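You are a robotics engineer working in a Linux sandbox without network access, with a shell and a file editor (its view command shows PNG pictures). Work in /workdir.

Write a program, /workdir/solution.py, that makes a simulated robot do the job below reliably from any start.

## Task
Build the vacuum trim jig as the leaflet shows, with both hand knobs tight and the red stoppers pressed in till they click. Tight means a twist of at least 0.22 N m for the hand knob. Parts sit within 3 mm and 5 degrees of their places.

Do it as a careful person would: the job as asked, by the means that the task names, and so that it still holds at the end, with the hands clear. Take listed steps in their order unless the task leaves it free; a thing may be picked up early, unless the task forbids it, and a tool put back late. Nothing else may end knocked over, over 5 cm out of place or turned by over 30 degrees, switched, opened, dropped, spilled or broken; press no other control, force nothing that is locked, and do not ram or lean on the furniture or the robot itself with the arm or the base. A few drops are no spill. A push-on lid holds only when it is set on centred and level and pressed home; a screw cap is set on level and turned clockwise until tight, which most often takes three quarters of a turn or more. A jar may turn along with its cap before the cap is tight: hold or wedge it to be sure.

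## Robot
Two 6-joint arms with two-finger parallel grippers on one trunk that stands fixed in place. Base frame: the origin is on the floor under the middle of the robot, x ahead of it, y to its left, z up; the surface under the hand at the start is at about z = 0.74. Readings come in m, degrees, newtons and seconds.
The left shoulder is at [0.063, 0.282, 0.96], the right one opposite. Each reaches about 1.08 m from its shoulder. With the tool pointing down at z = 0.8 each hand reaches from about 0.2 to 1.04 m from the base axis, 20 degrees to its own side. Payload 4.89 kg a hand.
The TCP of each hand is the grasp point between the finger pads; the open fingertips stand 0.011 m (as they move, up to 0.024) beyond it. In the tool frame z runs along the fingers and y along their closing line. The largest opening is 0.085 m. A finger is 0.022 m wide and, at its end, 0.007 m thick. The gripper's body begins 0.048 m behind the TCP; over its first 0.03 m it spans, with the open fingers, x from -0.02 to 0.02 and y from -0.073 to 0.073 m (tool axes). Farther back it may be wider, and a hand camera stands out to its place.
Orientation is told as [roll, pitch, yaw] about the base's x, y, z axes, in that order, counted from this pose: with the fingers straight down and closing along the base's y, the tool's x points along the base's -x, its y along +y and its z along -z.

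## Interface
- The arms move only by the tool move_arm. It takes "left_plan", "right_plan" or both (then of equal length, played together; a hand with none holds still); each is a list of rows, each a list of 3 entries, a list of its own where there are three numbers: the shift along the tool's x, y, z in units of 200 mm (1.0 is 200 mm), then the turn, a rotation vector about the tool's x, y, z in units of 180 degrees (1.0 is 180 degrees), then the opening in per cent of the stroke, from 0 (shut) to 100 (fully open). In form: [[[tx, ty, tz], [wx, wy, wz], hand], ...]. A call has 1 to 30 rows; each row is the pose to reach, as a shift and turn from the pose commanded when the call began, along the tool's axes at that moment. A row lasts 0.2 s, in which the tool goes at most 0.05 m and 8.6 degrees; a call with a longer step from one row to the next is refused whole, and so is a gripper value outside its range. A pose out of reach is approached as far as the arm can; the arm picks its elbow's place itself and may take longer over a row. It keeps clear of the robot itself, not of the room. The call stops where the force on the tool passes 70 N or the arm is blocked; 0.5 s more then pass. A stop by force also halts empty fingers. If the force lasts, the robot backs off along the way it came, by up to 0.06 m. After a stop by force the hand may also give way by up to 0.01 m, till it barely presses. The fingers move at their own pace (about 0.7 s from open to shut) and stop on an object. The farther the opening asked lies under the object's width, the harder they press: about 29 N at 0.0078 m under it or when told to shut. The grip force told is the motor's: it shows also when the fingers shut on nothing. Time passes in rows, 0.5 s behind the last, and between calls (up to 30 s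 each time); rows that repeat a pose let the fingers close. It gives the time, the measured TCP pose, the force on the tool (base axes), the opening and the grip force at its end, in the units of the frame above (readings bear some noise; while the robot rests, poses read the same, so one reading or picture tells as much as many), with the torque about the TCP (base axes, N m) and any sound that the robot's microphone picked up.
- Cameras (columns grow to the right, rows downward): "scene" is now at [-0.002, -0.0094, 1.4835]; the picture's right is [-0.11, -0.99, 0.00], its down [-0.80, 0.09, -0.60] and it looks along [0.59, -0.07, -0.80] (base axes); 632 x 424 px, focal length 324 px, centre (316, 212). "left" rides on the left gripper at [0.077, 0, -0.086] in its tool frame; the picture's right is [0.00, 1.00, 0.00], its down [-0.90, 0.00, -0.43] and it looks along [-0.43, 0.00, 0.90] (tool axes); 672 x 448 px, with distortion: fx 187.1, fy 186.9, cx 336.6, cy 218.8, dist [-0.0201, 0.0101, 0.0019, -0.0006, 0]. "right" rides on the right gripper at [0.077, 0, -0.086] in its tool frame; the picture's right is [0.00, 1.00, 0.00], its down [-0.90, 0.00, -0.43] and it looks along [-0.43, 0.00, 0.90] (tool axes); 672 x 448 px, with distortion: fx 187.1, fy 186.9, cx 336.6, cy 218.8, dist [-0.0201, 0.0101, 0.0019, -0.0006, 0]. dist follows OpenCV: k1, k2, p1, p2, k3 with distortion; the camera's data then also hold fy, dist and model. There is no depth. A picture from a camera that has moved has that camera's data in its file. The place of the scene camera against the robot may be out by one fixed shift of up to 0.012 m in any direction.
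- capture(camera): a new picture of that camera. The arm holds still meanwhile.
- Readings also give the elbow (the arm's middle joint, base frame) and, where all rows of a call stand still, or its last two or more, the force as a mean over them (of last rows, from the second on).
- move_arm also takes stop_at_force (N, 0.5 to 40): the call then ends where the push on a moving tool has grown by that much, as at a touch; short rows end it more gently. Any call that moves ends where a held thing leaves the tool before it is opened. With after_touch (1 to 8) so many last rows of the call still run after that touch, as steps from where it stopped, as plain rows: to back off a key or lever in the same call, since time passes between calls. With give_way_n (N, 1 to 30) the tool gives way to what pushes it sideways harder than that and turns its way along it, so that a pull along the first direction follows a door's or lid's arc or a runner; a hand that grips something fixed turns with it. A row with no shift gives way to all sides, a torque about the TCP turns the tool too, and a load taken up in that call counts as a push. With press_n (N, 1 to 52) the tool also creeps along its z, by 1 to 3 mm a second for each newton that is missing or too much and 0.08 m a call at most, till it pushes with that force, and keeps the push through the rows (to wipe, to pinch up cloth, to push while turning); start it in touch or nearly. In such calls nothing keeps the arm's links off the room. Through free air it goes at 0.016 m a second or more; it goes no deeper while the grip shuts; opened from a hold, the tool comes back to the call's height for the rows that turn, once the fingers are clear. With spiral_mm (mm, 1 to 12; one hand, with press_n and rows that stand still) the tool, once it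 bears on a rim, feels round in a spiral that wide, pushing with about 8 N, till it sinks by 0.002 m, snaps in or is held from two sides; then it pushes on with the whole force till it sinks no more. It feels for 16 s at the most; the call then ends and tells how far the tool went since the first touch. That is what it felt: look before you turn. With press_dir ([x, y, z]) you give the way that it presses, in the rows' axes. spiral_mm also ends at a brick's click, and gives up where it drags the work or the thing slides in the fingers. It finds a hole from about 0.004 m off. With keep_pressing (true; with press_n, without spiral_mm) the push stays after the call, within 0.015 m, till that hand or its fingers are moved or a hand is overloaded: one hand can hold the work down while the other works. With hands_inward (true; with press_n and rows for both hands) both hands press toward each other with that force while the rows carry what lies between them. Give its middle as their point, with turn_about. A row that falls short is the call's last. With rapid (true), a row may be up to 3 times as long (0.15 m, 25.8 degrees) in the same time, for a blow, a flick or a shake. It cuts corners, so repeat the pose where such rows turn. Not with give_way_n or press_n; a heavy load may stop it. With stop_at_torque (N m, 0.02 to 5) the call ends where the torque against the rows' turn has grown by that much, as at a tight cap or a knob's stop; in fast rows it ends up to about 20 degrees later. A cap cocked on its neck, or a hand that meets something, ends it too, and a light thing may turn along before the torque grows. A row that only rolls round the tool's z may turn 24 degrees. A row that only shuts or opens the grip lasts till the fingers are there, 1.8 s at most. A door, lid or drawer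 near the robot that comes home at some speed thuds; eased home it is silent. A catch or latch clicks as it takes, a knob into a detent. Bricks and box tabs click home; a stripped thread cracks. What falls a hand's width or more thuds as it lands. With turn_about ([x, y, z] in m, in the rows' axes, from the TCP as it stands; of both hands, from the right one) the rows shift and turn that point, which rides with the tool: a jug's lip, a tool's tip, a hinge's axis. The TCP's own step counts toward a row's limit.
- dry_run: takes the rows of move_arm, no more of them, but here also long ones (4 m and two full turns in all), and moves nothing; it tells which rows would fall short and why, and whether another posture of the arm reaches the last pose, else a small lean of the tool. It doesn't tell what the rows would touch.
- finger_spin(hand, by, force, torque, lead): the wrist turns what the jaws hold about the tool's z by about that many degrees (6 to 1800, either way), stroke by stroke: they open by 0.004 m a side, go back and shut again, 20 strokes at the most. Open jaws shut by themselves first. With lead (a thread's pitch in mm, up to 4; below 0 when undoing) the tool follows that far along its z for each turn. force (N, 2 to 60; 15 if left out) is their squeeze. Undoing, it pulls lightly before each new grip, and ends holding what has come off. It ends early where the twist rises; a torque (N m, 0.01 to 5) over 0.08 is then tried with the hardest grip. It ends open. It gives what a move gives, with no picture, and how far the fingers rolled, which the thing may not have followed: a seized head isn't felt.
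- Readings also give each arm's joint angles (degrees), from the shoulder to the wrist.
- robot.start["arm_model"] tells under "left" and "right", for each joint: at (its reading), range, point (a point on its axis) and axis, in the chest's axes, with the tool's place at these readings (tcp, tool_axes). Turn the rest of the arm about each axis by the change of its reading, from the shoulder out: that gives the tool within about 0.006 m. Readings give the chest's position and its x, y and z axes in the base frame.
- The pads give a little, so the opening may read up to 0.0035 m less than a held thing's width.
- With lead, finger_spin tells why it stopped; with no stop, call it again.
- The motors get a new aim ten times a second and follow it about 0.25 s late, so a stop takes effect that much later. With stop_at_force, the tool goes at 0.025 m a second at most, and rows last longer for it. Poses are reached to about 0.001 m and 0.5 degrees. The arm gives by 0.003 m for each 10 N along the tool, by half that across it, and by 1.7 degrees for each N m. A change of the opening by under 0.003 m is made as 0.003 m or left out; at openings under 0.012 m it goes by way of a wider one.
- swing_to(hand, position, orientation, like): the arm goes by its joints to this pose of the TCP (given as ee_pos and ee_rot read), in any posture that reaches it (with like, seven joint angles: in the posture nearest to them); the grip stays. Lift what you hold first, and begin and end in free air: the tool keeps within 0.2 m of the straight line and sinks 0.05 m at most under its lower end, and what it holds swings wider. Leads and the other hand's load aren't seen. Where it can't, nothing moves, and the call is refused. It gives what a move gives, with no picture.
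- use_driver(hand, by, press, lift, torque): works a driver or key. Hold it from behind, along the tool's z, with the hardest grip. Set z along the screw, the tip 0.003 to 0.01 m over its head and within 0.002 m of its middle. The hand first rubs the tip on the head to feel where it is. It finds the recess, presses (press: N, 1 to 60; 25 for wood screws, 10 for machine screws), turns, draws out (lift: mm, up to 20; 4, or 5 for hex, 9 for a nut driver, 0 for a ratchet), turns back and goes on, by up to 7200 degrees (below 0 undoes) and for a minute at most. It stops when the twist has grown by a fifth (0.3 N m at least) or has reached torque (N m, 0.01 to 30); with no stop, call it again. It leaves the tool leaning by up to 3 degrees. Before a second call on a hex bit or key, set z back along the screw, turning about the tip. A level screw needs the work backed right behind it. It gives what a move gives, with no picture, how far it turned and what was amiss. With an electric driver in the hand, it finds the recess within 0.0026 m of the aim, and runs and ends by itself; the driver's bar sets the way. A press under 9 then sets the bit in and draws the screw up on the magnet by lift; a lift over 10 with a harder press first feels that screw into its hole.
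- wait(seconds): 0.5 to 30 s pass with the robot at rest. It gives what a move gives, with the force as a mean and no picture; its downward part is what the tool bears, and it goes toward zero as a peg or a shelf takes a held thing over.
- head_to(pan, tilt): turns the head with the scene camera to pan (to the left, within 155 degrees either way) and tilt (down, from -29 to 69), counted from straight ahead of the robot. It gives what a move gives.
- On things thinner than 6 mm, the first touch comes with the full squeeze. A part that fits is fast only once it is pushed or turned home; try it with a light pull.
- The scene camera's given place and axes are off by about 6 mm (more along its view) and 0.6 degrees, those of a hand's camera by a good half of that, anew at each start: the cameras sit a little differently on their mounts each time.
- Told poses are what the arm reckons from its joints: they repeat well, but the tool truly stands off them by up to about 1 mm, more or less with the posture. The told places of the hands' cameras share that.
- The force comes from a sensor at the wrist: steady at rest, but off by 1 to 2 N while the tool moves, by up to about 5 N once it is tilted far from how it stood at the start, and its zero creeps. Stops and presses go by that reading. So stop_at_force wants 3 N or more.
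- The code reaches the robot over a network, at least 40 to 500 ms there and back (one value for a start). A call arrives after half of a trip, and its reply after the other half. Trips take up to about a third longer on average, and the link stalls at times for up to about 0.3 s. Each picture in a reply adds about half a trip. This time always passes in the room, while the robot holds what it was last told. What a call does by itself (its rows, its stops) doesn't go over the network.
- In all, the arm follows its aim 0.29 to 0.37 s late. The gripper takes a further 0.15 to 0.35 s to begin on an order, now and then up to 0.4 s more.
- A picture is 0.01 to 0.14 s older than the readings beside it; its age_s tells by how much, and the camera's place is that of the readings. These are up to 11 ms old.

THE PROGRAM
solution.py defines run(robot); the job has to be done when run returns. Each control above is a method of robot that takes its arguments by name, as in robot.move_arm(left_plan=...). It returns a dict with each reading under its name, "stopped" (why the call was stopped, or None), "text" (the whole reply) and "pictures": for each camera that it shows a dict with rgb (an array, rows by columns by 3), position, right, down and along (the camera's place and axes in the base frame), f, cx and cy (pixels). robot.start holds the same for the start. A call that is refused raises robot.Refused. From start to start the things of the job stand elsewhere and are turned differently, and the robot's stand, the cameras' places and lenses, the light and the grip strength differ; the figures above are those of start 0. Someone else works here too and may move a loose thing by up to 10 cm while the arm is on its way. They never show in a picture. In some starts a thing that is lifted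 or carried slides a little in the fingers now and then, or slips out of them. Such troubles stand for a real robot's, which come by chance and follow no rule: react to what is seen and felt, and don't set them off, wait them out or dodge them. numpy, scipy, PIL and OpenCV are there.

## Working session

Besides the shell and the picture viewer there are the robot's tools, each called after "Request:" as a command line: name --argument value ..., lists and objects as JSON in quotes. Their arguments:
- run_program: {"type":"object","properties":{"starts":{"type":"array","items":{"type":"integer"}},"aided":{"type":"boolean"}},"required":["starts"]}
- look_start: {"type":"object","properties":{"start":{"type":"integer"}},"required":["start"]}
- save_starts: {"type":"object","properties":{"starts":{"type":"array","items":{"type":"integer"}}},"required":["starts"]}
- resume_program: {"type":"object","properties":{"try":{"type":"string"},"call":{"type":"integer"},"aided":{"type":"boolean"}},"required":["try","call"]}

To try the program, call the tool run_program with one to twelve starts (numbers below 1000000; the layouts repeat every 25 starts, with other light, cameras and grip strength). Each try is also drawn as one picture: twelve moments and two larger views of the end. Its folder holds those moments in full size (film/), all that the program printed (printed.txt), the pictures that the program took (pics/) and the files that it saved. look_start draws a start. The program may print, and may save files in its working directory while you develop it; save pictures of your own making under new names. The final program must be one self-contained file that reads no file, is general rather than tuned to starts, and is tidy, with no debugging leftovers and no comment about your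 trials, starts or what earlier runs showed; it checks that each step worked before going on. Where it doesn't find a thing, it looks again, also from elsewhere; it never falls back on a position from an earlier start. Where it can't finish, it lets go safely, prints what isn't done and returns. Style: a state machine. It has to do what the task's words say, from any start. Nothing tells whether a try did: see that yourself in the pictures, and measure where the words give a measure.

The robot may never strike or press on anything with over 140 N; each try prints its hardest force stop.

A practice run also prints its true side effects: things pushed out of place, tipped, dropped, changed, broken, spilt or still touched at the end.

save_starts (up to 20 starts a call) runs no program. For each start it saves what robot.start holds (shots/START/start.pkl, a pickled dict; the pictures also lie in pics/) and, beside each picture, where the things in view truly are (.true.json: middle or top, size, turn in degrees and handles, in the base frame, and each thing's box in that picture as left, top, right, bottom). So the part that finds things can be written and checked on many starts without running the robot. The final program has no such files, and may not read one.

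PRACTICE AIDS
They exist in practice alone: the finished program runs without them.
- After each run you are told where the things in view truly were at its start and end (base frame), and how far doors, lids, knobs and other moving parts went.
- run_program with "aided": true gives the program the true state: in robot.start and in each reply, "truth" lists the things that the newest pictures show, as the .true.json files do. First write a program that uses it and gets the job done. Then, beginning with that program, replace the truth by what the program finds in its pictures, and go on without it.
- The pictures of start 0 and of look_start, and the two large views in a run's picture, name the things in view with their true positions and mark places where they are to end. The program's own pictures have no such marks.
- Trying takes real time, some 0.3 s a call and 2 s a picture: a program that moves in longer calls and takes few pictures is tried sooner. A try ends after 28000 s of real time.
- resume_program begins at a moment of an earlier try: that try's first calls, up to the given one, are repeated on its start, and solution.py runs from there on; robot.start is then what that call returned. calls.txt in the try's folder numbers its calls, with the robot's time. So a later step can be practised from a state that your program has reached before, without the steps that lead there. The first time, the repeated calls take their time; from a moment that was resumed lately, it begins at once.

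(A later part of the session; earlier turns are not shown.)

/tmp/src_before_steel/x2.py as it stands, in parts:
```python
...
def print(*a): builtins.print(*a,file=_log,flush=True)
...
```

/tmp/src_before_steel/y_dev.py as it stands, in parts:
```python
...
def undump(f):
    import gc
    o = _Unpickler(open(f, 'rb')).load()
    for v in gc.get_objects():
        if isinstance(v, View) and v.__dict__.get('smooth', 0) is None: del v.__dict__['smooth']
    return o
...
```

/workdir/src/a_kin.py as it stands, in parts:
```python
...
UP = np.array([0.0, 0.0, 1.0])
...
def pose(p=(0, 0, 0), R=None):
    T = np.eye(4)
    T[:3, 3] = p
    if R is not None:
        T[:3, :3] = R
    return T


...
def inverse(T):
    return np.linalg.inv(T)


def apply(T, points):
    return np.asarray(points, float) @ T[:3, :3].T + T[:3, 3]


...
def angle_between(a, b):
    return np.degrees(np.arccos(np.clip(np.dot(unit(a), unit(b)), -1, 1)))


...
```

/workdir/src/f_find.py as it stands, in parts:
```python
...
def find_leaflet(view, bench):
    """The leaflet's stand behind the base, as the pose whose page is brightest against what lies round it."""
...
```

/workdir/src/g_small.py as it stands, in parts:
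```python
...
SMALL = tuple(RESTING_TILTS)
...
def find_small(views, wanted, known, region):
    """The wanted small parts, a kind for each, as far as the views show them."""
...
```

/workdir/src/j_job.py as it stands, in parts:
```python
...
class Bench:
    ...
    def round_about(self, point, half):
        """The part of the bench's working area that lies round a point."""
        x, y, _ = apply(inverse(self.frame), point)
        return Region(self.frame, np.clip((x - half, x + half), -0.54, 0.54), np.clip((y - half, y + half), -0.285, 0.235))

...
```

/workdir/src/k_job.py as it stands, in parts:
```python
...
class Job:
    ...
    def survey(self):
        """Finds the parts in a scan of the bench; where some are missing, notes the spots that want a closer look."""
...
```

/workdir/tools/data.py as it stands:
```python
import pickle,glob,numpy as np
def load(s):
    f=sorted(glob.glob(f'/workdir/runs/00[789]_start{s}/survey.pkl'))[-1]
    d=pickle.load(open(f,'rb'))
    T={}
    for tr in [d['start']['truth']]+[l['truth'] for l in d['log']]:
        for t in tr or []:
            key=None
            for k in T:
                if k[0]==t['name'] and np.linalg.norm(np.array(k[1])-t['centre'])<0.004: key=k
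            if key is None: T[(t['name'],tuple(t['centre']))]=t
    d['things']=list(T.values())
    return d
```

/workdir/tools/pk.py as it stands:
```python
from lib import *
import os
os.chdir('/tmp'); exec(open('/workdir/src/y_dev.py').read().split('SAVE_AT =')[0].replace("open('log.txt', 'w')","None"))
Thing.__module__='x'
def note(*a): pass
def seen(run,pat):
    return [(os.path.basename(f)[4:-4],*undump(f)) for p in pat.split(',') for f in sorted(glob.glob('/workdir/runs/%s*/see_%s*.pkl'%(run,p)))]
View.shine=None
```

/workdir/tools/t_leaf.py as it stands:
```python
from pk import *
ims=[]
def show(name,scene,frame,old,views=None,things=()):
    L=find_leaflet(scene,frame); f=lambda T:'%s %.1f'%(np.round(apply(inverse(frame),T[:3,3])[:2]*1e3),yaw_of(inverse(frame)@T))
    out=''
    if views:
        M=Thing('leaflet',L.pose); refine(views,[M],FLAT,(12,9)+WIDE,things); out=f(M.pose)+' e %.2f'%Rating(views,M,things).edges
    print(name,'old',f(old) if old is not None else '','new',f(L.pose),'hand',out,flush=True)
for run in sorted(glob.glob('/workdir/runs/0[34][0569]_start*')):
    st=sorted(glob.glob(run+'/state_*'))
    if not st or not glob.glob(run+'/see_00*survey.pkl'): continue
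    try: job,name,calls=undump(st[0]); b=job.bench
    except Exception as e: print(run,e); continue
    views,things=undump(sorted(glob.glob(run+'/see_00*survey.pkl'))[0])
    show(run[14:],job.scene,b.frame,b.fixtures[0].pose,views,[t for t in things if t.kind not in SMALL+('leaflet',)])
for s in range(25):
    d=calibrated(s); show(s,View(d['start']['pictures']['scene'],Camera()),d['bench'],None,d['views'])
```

```bash
cd /workdir/tools; export OMP_NUM_THREADS=1 OPENBLAS_NUM_THREADS=1; sed -i "s/View(d\['start'\]\['pictures'\]\['scene'\],Camera())/View(d['log'][0]['pic'],Camera())/; s#runs/0\[34\]\[0569\]_start\*#runs/xx*#" t_leaf.py; python t_leaf.py | tr -s ' ' | paste - - 
```

```text
 0.0 began Sat Dec 26 18:31:13 2026	0 old new [-55. 343.] -0.8 hand [-55. 342.] 0.0 e 0.21
1 old new [-15. 275.] -7.0 hand [-23. 286.] -6.4 e 0.62	2 old new [-29. 274.] 13.0 hand [-33. 273.] 11.7 e 0.64
3 old new [ 10. 270.] -6.5 hand [ 13. 268.] -6.0 e 0.44	4 old new [-52. 270.] 3.8 hand [-49. 272.] 3.4 e 0.57
5 old new [-32. 309.] -2.0 hand [-22. 306.] -3.1 e 0.57	6 old new [ 71. 307.] 3.7 hand [ 71. 311.] 3.7 e 0.56
7 old new [-45. 288.] -2.0 hand [-38. 291.] -2.5 e 0.12	8 old new [-105. 317.] -1.5 hand [-105. 309.] -1.5 e 0.31
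9 old new [-35. 293.] 5.7 hand [-29. 287.] 5.2 e 0.54	10 old new [-100. 303.] -3.3 hand [-97. 296.] -1.2 e 0.31
11 old new [-95. 311.] 0.8 hand [-87. 306.] 2.5 e 0.25	12 old new [-122. 307.] -6.5 hand [-128. 304.] -5.5 e 0.42
13 old new [-40. 291.] 0.0 hand [-54. 291.] 0.1 e 0.64	14 old new [-60. 297.] 0.5 hand [-55. 292.] 0.4 e 0.54
15 old new [ 40. 320.] -3.0 hand [ 49. 314.] -3.6 e 0.40	16 old new [-32. 301.] 4.3 hand [-38. 295.] 3.4 e 0.30
17 old new [-86. 287.] 3.0 hand [-80. 291.] 1.7 e 0.64	18 old new [ -0. 314.] -5.3 hand [ 0. 314.] -5.8 e 0.27
19 old new [-15. 294.] -2.8 hand [-17. 283.] -2.2 e 0.37	20 old new [-63. 272.] -6.2 hand [-75. 292.] -6.1 e 0.55
21 old new [ 10. 324.] 2.5 hand [ 10. 315.] 1.2 e 0.51	22 old new [ 64. 309.] 3.8 hand [ 63. 304.] 5.0 e 0.33
23 old new [-137. 294.] 0.5 hand [-136. 296.] 0.1 e 0.66	24 old new [ 35. 294.] 2.0 hand [ 37. 294.] 1.8 e 0.42
```

```bash
cd /workdir/tools; export OMP_NUM_THREADS=1 OPENBLAS_NUM_THREADS=1; cat > t_sv.py <<'EOF'
from pk import *
# re-run the small-part survey of a run, printing all guesses
run=sys.argv[1]
job,name,calls=undump(sorted(glob.glob('/workdir/runs/%s/state_*'%run))[0]); b=job.bench
views,things=undump(sorted(glob.glob('/workdir/runs/%s/see_00*survey.pkl'%run))[0])
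known=[t for t in things if t.kind not in SMALL+('leaflet',)]+[find_leaflet(job.scene,b.frame)]
old=identify; P=lambda p:np.round(apply(inverse(b.frame),p)*1e3)
def identify(views,spot,kinds,others):
    g=old(views,spot,kinds,others); print('spot',P(spot),' '.join('%s %.0f/%.2f/t%.0f'%(x.thing.kind,x.worth,x.rating.edges,angle_between(x.thing.pose[:3,2],UP)) for x in g)); return g
import lib; lib.identify=identify
F=find_small(views,[k for k in SMALL for _ in (0,1)],known,b.round_about(b.base.middle,1))
for t in F: print(t.kind,P(t.middle),np.round(t.middle,3),'%.0f'%angle_between(t.pose[:3,2],UP))
print([v.camera.white for v in (views[0],views[-1])])
EOF
python t_sv.py 040_start116
```

```text
   0.0 began Sat Dec 26 18:31:39 2026
spot [244.  27.   8.] ball 16/0.24/t0 bushing 136/0.83/t0 dowel 7/0.16/t0 ring 22/0.27/t0
spot [ 276. -233.   20.] ball 17/0.23/t0 bushing 84/0.80/t0 dowel -35/0.22/t63 ring 23/0.55/t0
spot [ -40. -177.   32.] ball 7/0.26/t96 dowel 19/0.40/t78 knob 122/0.66/t94 ring -10/0.24/t90
spot [-196. -165.   32.] ball 15/0.32/t0 dowel -3/0.30/t32 knob 95/0.67/t179 ring -5/0.35/t0
spot [ 148. -253.    8.] ball 26/0.40/t0 dowel 5/0.19/t0 ring -2/0.33/t16 stopper 79/0.76/t0
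spot [-184. -225.    8.] ball 12/0.30/t70 dowel 10/0.18/t0 ring 10/0.26/t0 stopper 62/0.64/t69
spot [ -56. -253.    8.] ball 11/0.29/t49 dowel 3/0.26/t36 ring 152/0.85/t0
spot [ 132. -161.   32.] ball 33/0.33/t0 dowel -17/0.34/t33 ring 149/0.83/t0
spot [-196.  -81.   20.] ball 44/0.56/t0 dowel 14/0.30/t0
spot [ 104. -109.   20.] ball 34/0.48/t47 dowel 8/0.37/t34
spot [-120.  131.   32.] ball -3/0.18/t0 dowel 50/0.67/t0
spot [268. -65.   8.] dowel -21/0.29/t42
spot [172. 195.   8.] ball -9/0.27/t35 dowel 9/0.40/t90
spot [ 412. -285.   20.] dowel -3/0.36/t89
spot [356. 143.   8.] ball -26/0.22/t59 dowel -10/0.35/t60
spot [316. 143.  32.] dowel 3/0.25/t0
spot [288. 143.   8.] ball -7/0.16/t0 dowel -14/0.18/t90
spot [-204. -209.   32.] dowel 58/0.66/t0
bushing [239.  25.  12.] [ 0.7  -0.26  0.75] 0
bushing [ 274. -231.   12.] [ 0.49 -0.1   0.75] 0
knob [ -36. -174.   30.] [0.75 0.08 0.77] 94
knob [-195. -168.   16.] [0.87 0.18 0.76] 179
stopper [ 145. -249.   11.] [0.57 0.   0.75] 0
ring [ -56. -252.    5.] [0.71 0.14 0.74] 0
ring [ 134. -159.   24.] [ 0.64 -0.06  0.76] 0
stopper [-183. -230.    9.] [0.82 0.22 0.75] 69
dowel [-120.  133.   17.] [ 1.03 -0.08  0.76] 0
ball [-197.  -82.   20.] [0.93 0.12 0.76] 0
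ball [ 105. -111.   16.] [ 0.7  -0.07  0.76] 47
dowel [-207. -212.   17.] [0.85 0.22 0.76] 0
[array([194.75, 186.25, 169.59], dtype=float32), array([166.2 , 160.71, 150.23], dtype=float32)]
```

```bash
cd /workdir; grep -h " inspect " runs/036*/log.txt runs/035*/log.txt runs/040_start10[03]/log.txt runs/040_start114/log.txt | grep -v == | awk '{k=$3; s=""; for(i=9;i<=NF;i++) if($i==k) s=s" "$(i+1); a[k]=a[k]" |"s} END{for(k in a) print k,a[k]}'; sed -n '/ 516.4 plan/,/ 555.0 SETB/p' runs/040_start103/log.txt | cut -c1-200 | grep -v route;  sed -n '/1365.5 plan/,$p' runs/040_start103/log.txt | grep -vE "route|play|== "| cut -c1-160 | head -40; ls runs/040_start103/see_0[2-9]* | sed 's/.*see_//; s/.pkl//' | tr '\n' ' '
```

```text
bushing  | 142/0.77 | 121/0.77 | 128/0.83 | 136/0.81 | 122/0.71 | 116/0.79 | 118/0.45 120/0.45 | 13/0.15 146/0.52 | 128/0.80 | 135/0.70 | 135/0.80 | 130/0.72 | 145/0.71 | 130/0.73
dowel  | 25/0.56 25/0.56 | 21/0.56 21/0.56 | 16/0.55 18/0.58 | 27/0.61 | 23/0.55 24/0.55 | 27/0.48 27/0.48 | 31/0.51 33/0.54 | 22/0.53 22/0.53 | 50/0.34 49/0.34 | 28/0.41 27/0.40 | 63/0.37 87/0.38 | 59/0.29 64/0.29 | 46/0.51 47/0.53
ball  | 27/0.47 27/0.47 | 25/0.52 29/0.56 | 40/0.63 | 30/0.52 31/0.52 | 26/0.46 24/0.45 | 26/0.51 26/0.50 | 23/0.47 23/0.47 | 22/0.49 22/0.50 | 22/0.43 23/0.43 | 17/0.41 17/0.43 | 13/0.38 16/0.41 | -7/0.10 5/0.19 | -119/0.10 | 9/0.22 13/0.17 | 8/0.15 11/0.21 | 87/0.41 87/0.42 | 33/0.43 33/0.43 | 43/0.61 | 40/0.59 41/0.58 | 30/0.51 20/0.30 | 20/0.44 20/0.42
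ring  | 107/0.88 | 111/0.85 | 104/0.87 | 88/0.77 | 74/0.72 | 63/0.70 | 133/0.78 | 101/0.88 | 124/0.84 | 75/0.69
stopper  | 96/0.79 | 91/0.71 | 91/0.79 | 114/0.55 115/0.55 | 92/0.79 | 90/0.76 | 60/0.77 | 89/0.78 | 85/0.75 | 97/0.76 | 81/0.65
knob  | 246/0.59 246/0.59 | 222/0.55 222/0.55 | 161/0.68 | 221/0.59 221/0.59 | 137/0.64 | 165/0.62 166/0.62 | 251/0.62 249/0.61 | 159/0.65 | 177/0.62 177/0.62 | 233/0.62 233/0.62 | 162/0.65 | 141/0.55 141/0.55 | 167/0.45 167/0.46 | 215/0.51 216/0.51 | 111/0.50 112/0.50 | 146/0.56 147/0.56 | 193/0.47 193/0.46 | 129/0.50 129/0.51 | 132/0.67 | 243/0.54 243/0.54 | 139/0.63 | 232/0.61 232/0.61 | 192/0.55 192/0.55 | 228/0.53 227/0.53 | 166/0.59 166/0.59 | 123/0.61 | 279/0.58 281/0.59 | 187/0.48 187/0.48 | 211/0.48 211/0.48 | 174/0.59 174/0.59 | 113/0.54 114/0.55
 516.4 plan plain wall right cost 2.7 tilts 50 40 w 0.015 seat [-115.    0.   25.] drop 0.0
 516.4 == fetch call 280 real 889 cpu 98 mem 648 plain wall
 519.2    play r 9 {'rapid': True} off [-0.47  0.63  0.99] F [0.  1.2 1.2] w 29.2  
 519.2 fetch plain wall moved 1.5 0.2 edges 0.74 colour 1.00 len 89
 522.1    play r 10 {'stop_at_force': 6} off [ 0.33 -1.57 -1.21] F [0.7 1.1 0.9] w 29.2  
 523.6    play r 1 {} off [ 0.33 -0.17 -1.11] F [1.  1.2 0.8] w 14.8  
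 523.6 gripped 14.8 for 15.0 35.8
 523.6 == carry call 284 real 901 cpu 98 mem 648 plain wall
 527.5    play r 16 {'rapid': True} off [ 0.06  0.23 -1.6 ] F [-1.  -2.8 -0.3] w 14.8  
 527.5 == aim call 285 real 909 cpu 98 mem 648 plain wall
 527.5 held 0.61
 527.5 hold [2.39 0.03 0.27] [0.11 1.   0.24]
 527.5 base seen [-0.82  0.69 -0.46] [0.01 0.02 0.13] length 692 edges 0.70
 527.5   host long wall [ 0.21 -0.21] edges 0.81
 527.5   host long wall [ 0.2  -0.04] edges 0.72
 528.6    play r 1 {'rapid': True} off [ 0.06 -0.77  1.13] F [-1.8 -2.3  4.4] w 14.8  
 528.6    settle 1 0.94
 529.9    play r 3 {} off [0.85 0.22 0.  ] F [-0.7 -1.8  2.2] w 14.8  
 529.9    settle 2 1.17
 531.2    play r 3 {} off [ 0.09 -0.22 -2.6 ] F [-0.7 -2.7 -1. ] w 14.8  
 531.2    settle 3 0.78
 532.5    play r 3 {} off [ 0.36  0.2  -1.3 ] F [-1.1 -1.7 -0.7] w 14.8  
 532.5    settle 4 0.52
 533.8    play r 3 {} off [ 0.52  0.53 -1.8 ] F [-1.7 -2.4 -0.5] w 14.8  
 533.8    settle 5 0.64
 535.1    play r 3 {} off [ 0.66 -0.1  -1.6 ] F [-0.6 -2.7 -0.7] w 14.8  
 535.1    settle 6 0.39
 535.1 == insert call 292 real 930 cpu 98 mem 648 plain wall
 535.1 over part off [ 0.19 -0.3  56.59] [ -0.24  -0.47 179.92] F [-0.6 -2.7 -0.7] T [ 0.35 -0.06 -0.22]
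 536.8    play r 4 {'stop_at_force': 4} off [ 0.76 -0.5  -0.63] F [-0.8 -2.6 -0.2] w 0.0 stopped in row 4 (right hand): the held thing left the tool 
 536.8 UPSET stopped in row 4 (right hand): the held thing left the tool; the commanded pose is now the measured one
 536.8 SETBACK 3 stopped in row 4 (right hand): the held thing left the tool; the commanded pose is now the measured one
 536.8 == recover call 293 real 935 cpu 98 mem 648 plain wall
 536.8 LOST plain wall
 540.5    play r 13 {'rapid': True} off [ 0.01  0.32 -0.2 ] F [-1.1 -2.5 -0.6] w 5.9  
 540.5 == choose call 294 real 940 cpu 98 mem 648 plain wall
 540.5 == search call 294 real 940 cpu 98 mem 648 plain wall
 540.5 search [116.21   0.35  40.  ]
 543.0    play r 7 {'rapid': True} off [ 0.22 -0.31  0.  ] F [-1.1  0.4  1. ] w 5.9  
 545.9    play r 11 {'stop_at_force': 12} off [ 0.32 -0.41 -0.2 ] F [-1.1  0.4  1. ] w 5.9  
 550.4    play r 17 {'rapid': True} off [0.12 0.21 0.3 ] F [-0.8 -0.7  0.1] w 5.9  
 552.1    play r 4 {'rapid': True} off [ 0.15 -0.4   0.4 ] F [-0.6  0.5  0.3] w 5.9  
 555.0    play r 11 {'stop_at_force': 12} off [ 0.15 -0.2   0.3 ] F [-1.   0.7  0.6] w 5.9  
 555.0 missing ['plain wall']
 555.0 == choose call 302 real 965 cpu 101 mem 648 plain wall
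 555.0 SETBACK 6 no plain wall was found
1365.5 plan gasket left cost 0.9 tilts 1 0 w 0.016 seat [ 0.  0. 80.] drop 0.004
1371.5 fetch gasket moved 0.6 0.1 edges 0.73 colour 1.00 len 406
1375.9 gripped 16.0 for 16.0 35.6
1379.6 held 0.87
1379.6 hold [-0.35 -0.18 -0.42] [-0.26 -0.13  0.07]
1379.6 base seen [-0.78  0.15  0.06] [-0.    0.   -0.09] length 369 edges 0.29
1379.6 UPSET the jig is not where it was
1379.6 SETBACK 3 the jig is not where it was
1383.2 SETBACK 4 the gasket had to be put down too often
1386.6 held 0.85
1386.6 hold [-0.05  0.06 -0.04] [-0.03 -0.02 -0.05]
1389.5 aside gasket foot 14.1 [ 1.3 -1.3  2.1]
1391.1 search [  0.15 -51.76  95.04]
1403.2 missing ['dowel']
1403.2 search [-260.3  -129.68   15.  ]
1418.5 LOST gasket
1418.5 LOST ring
1418.5 found gasket [-259.59 -129.92   19.23] tilt 1
1418.5 found ring [-323.3   -43.95    5.06] tilt 0
1418.5 missing ['dowel']
1418.5 search [-260.3  -129.68   15.  ]
1438.7 missing ['dowel']
1438.7 search [-322.82  -44.37   15.  ]
1457.2 missing ['dowel']
1457.2 plan gasket left cost 0.9 tilts 1 0 w 0.016 seat [ 0.  0. 80.] drop 0.004
1463.3 fetch gasket moved 0.9 0.0 edges 0.74 colour 1.00 len 406
1467.7 gripped 16.0 for 16.0 35.9
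1471.4 held 0.87
1471.4 hold [-0.08 -0.14 -0.18] [-0.2   0.01  0.12]
1471.4 base seen [-1.01  1.07  0.08] [-0.    0.   -0.03] length 366 edges 0.29
1471.4 UPSET the jig is not where it was
1471.4 SETBACK 5 the jig is not where it was
1475.0 SETBACK 6 the gasket had to be put down too often
1478.4 held 0.85
1478.4 hold [-0.07  0.06  0.12] [ 0.15 -0.02 -0.07]
1481.2 aside gasket foot 14.2 [0.3 0.6 2.1]
1482.9 search [  1.41 -49.57  95.04]
1492.3 missing ['dowel']
1492.3 search [-259.52 -130.59   15.  ]
1506.1 LOST gasket
0205_survey 0208_fetch 0212_hold 0221_hold 0223_seated 0226_fetch 0230_hold 0236_hold 0238_seated 0241_fetch 0245_hold 0249_hold 0251_seated 0253_fetch 0266_survey 0268_fetch 0272_hold 0280_survey 0282_fetch 0286_hold 0302_survey 0362_survey 0371_survey 0377_survey 0383_survey 0391_survey 0401_survey 0407_survey 0415_survey 0466_survey 0473_survey 0475_fetch 0483_survey 0543_survey 0550_survey 0556_survey 0562_survey 0570_survey 0579_survey 0588_survey 0596_survey 0604_survey 0611_survey 0619_survey 0621_fetch 0625_hold 0633_hold 0638_hold 0640_seated 0642_seated 0645_fetch 0649_hold 0657_survey 0659_fetch 0670_survey 0677_survey 0686_survey 0688_fetch 0692_hold 0695_hold 0704_survey 0711_survey 0718_survey 0726_survey 0728_fetch 0732_hold 0735_hold 0743_survey 0750_survey 0757_survey 0765_survey 0767_fetch 0771_hold 0774_hold 0782_survey 0789_survey 0796_survey 0804_survey 0806_fetch 0810_hold 0813_hold 0822_survey 0829_survey 0836_survey 0844_survey 0846_fetch 0850_hold 0853_hold 0861_survey 0868_survey 0875_survey 0883_survey 0885_fetch 0889_hold 0892_hold 0900_survey 0907_survey 0914_survey 0923_survey 0931_survey 0933_fetch 0937_hold 0940_hold 0948_survey 0955_survey 0962_survey 0970_survey 0972_fetch 0976_hold 0979_hold 0987_survey 0994_survey 
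```

```bash
cd /workdir; ls; ls src tools runs | head -120; wc -l src/*.py
```

```text
__pycache__
pics
runs
shots
solution.py
src
start0
tools
view
runs:
002_start1
004_start10
005_start10
006_start3
007_start0
007_start16
008_start1
008_start10
008_start11
008_start12
008_start2
008_start3
008_start4
008_start5
008_start6
008_start7
008_start8
008_start9
009_start13
009_start14
009_start15
009_start17
009_start18
009_start19
009_start20
009_start21
009_start22
009_start23
009_start24
010_start10
011_start20
012_start11
012_start20
013_start20
014_start20
015_start20
016_start20
017_start20
018_start20
019_start20
020_start20
021_start20
022_start20
023_start20
024_start20
025_start20
026_start20
027_start20
028_start20
029_start20
030_start20
031_start20
032_start20
033_start20
034_start20
035_start20
036_start106
036_start109
036_start111
036_start115
037_start0
037_start12
037_start17
037_start24
038_start0
038_start14
038_start21
038_start3
039_start0
039_start14
039_start21
039_start3
040_start100
040_start103
040_start114
040_start116

src:
a_kin.py
b_shape.py
c_parts.py
d_hand.py
e_view.py
f_find.py
g_small.py
gg_fallen.py
h_plan.py
i_arm.py
j_job.py
k_job.py
x1.py
x2.py
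x3.py
x4.py
x5.py
x6.py
x7.py
x8.py
xlib.py
xrig.py
y_dev.py

tools:
build.sh
cal0.py
calall.py
col0.py
col1.py
crops0.py
data.py
dim_base.py
dim_parts.py
dims.py
drops.py
ed.py
geo.py
handpic.py
leaf.py
lg.sh
   152 src/a_kin.py
   222 src/b_shape.py
   164 src/c_parts.py
    45 src/d_hand.py
   369 src/e_view.py
   130 src/f_find.py
   249 src/g_small.py
   113 src/gg_fallen.py
   326 src/h_plan.py
   183 src/i_arm.py
   231 src/j_job.py
   546 src/k_job.py
    33 src/x1.py
    86 src/x2.py
    30 src/x3.py
    20 src/x4.py
    20 src/x5.py
    14 src/x6.py
    34 src/x7.py
    27 src/x8.py
    29 src/xlib.py
    39 src/xrig.py
    59 src/y_dev.py
  3121 total
```

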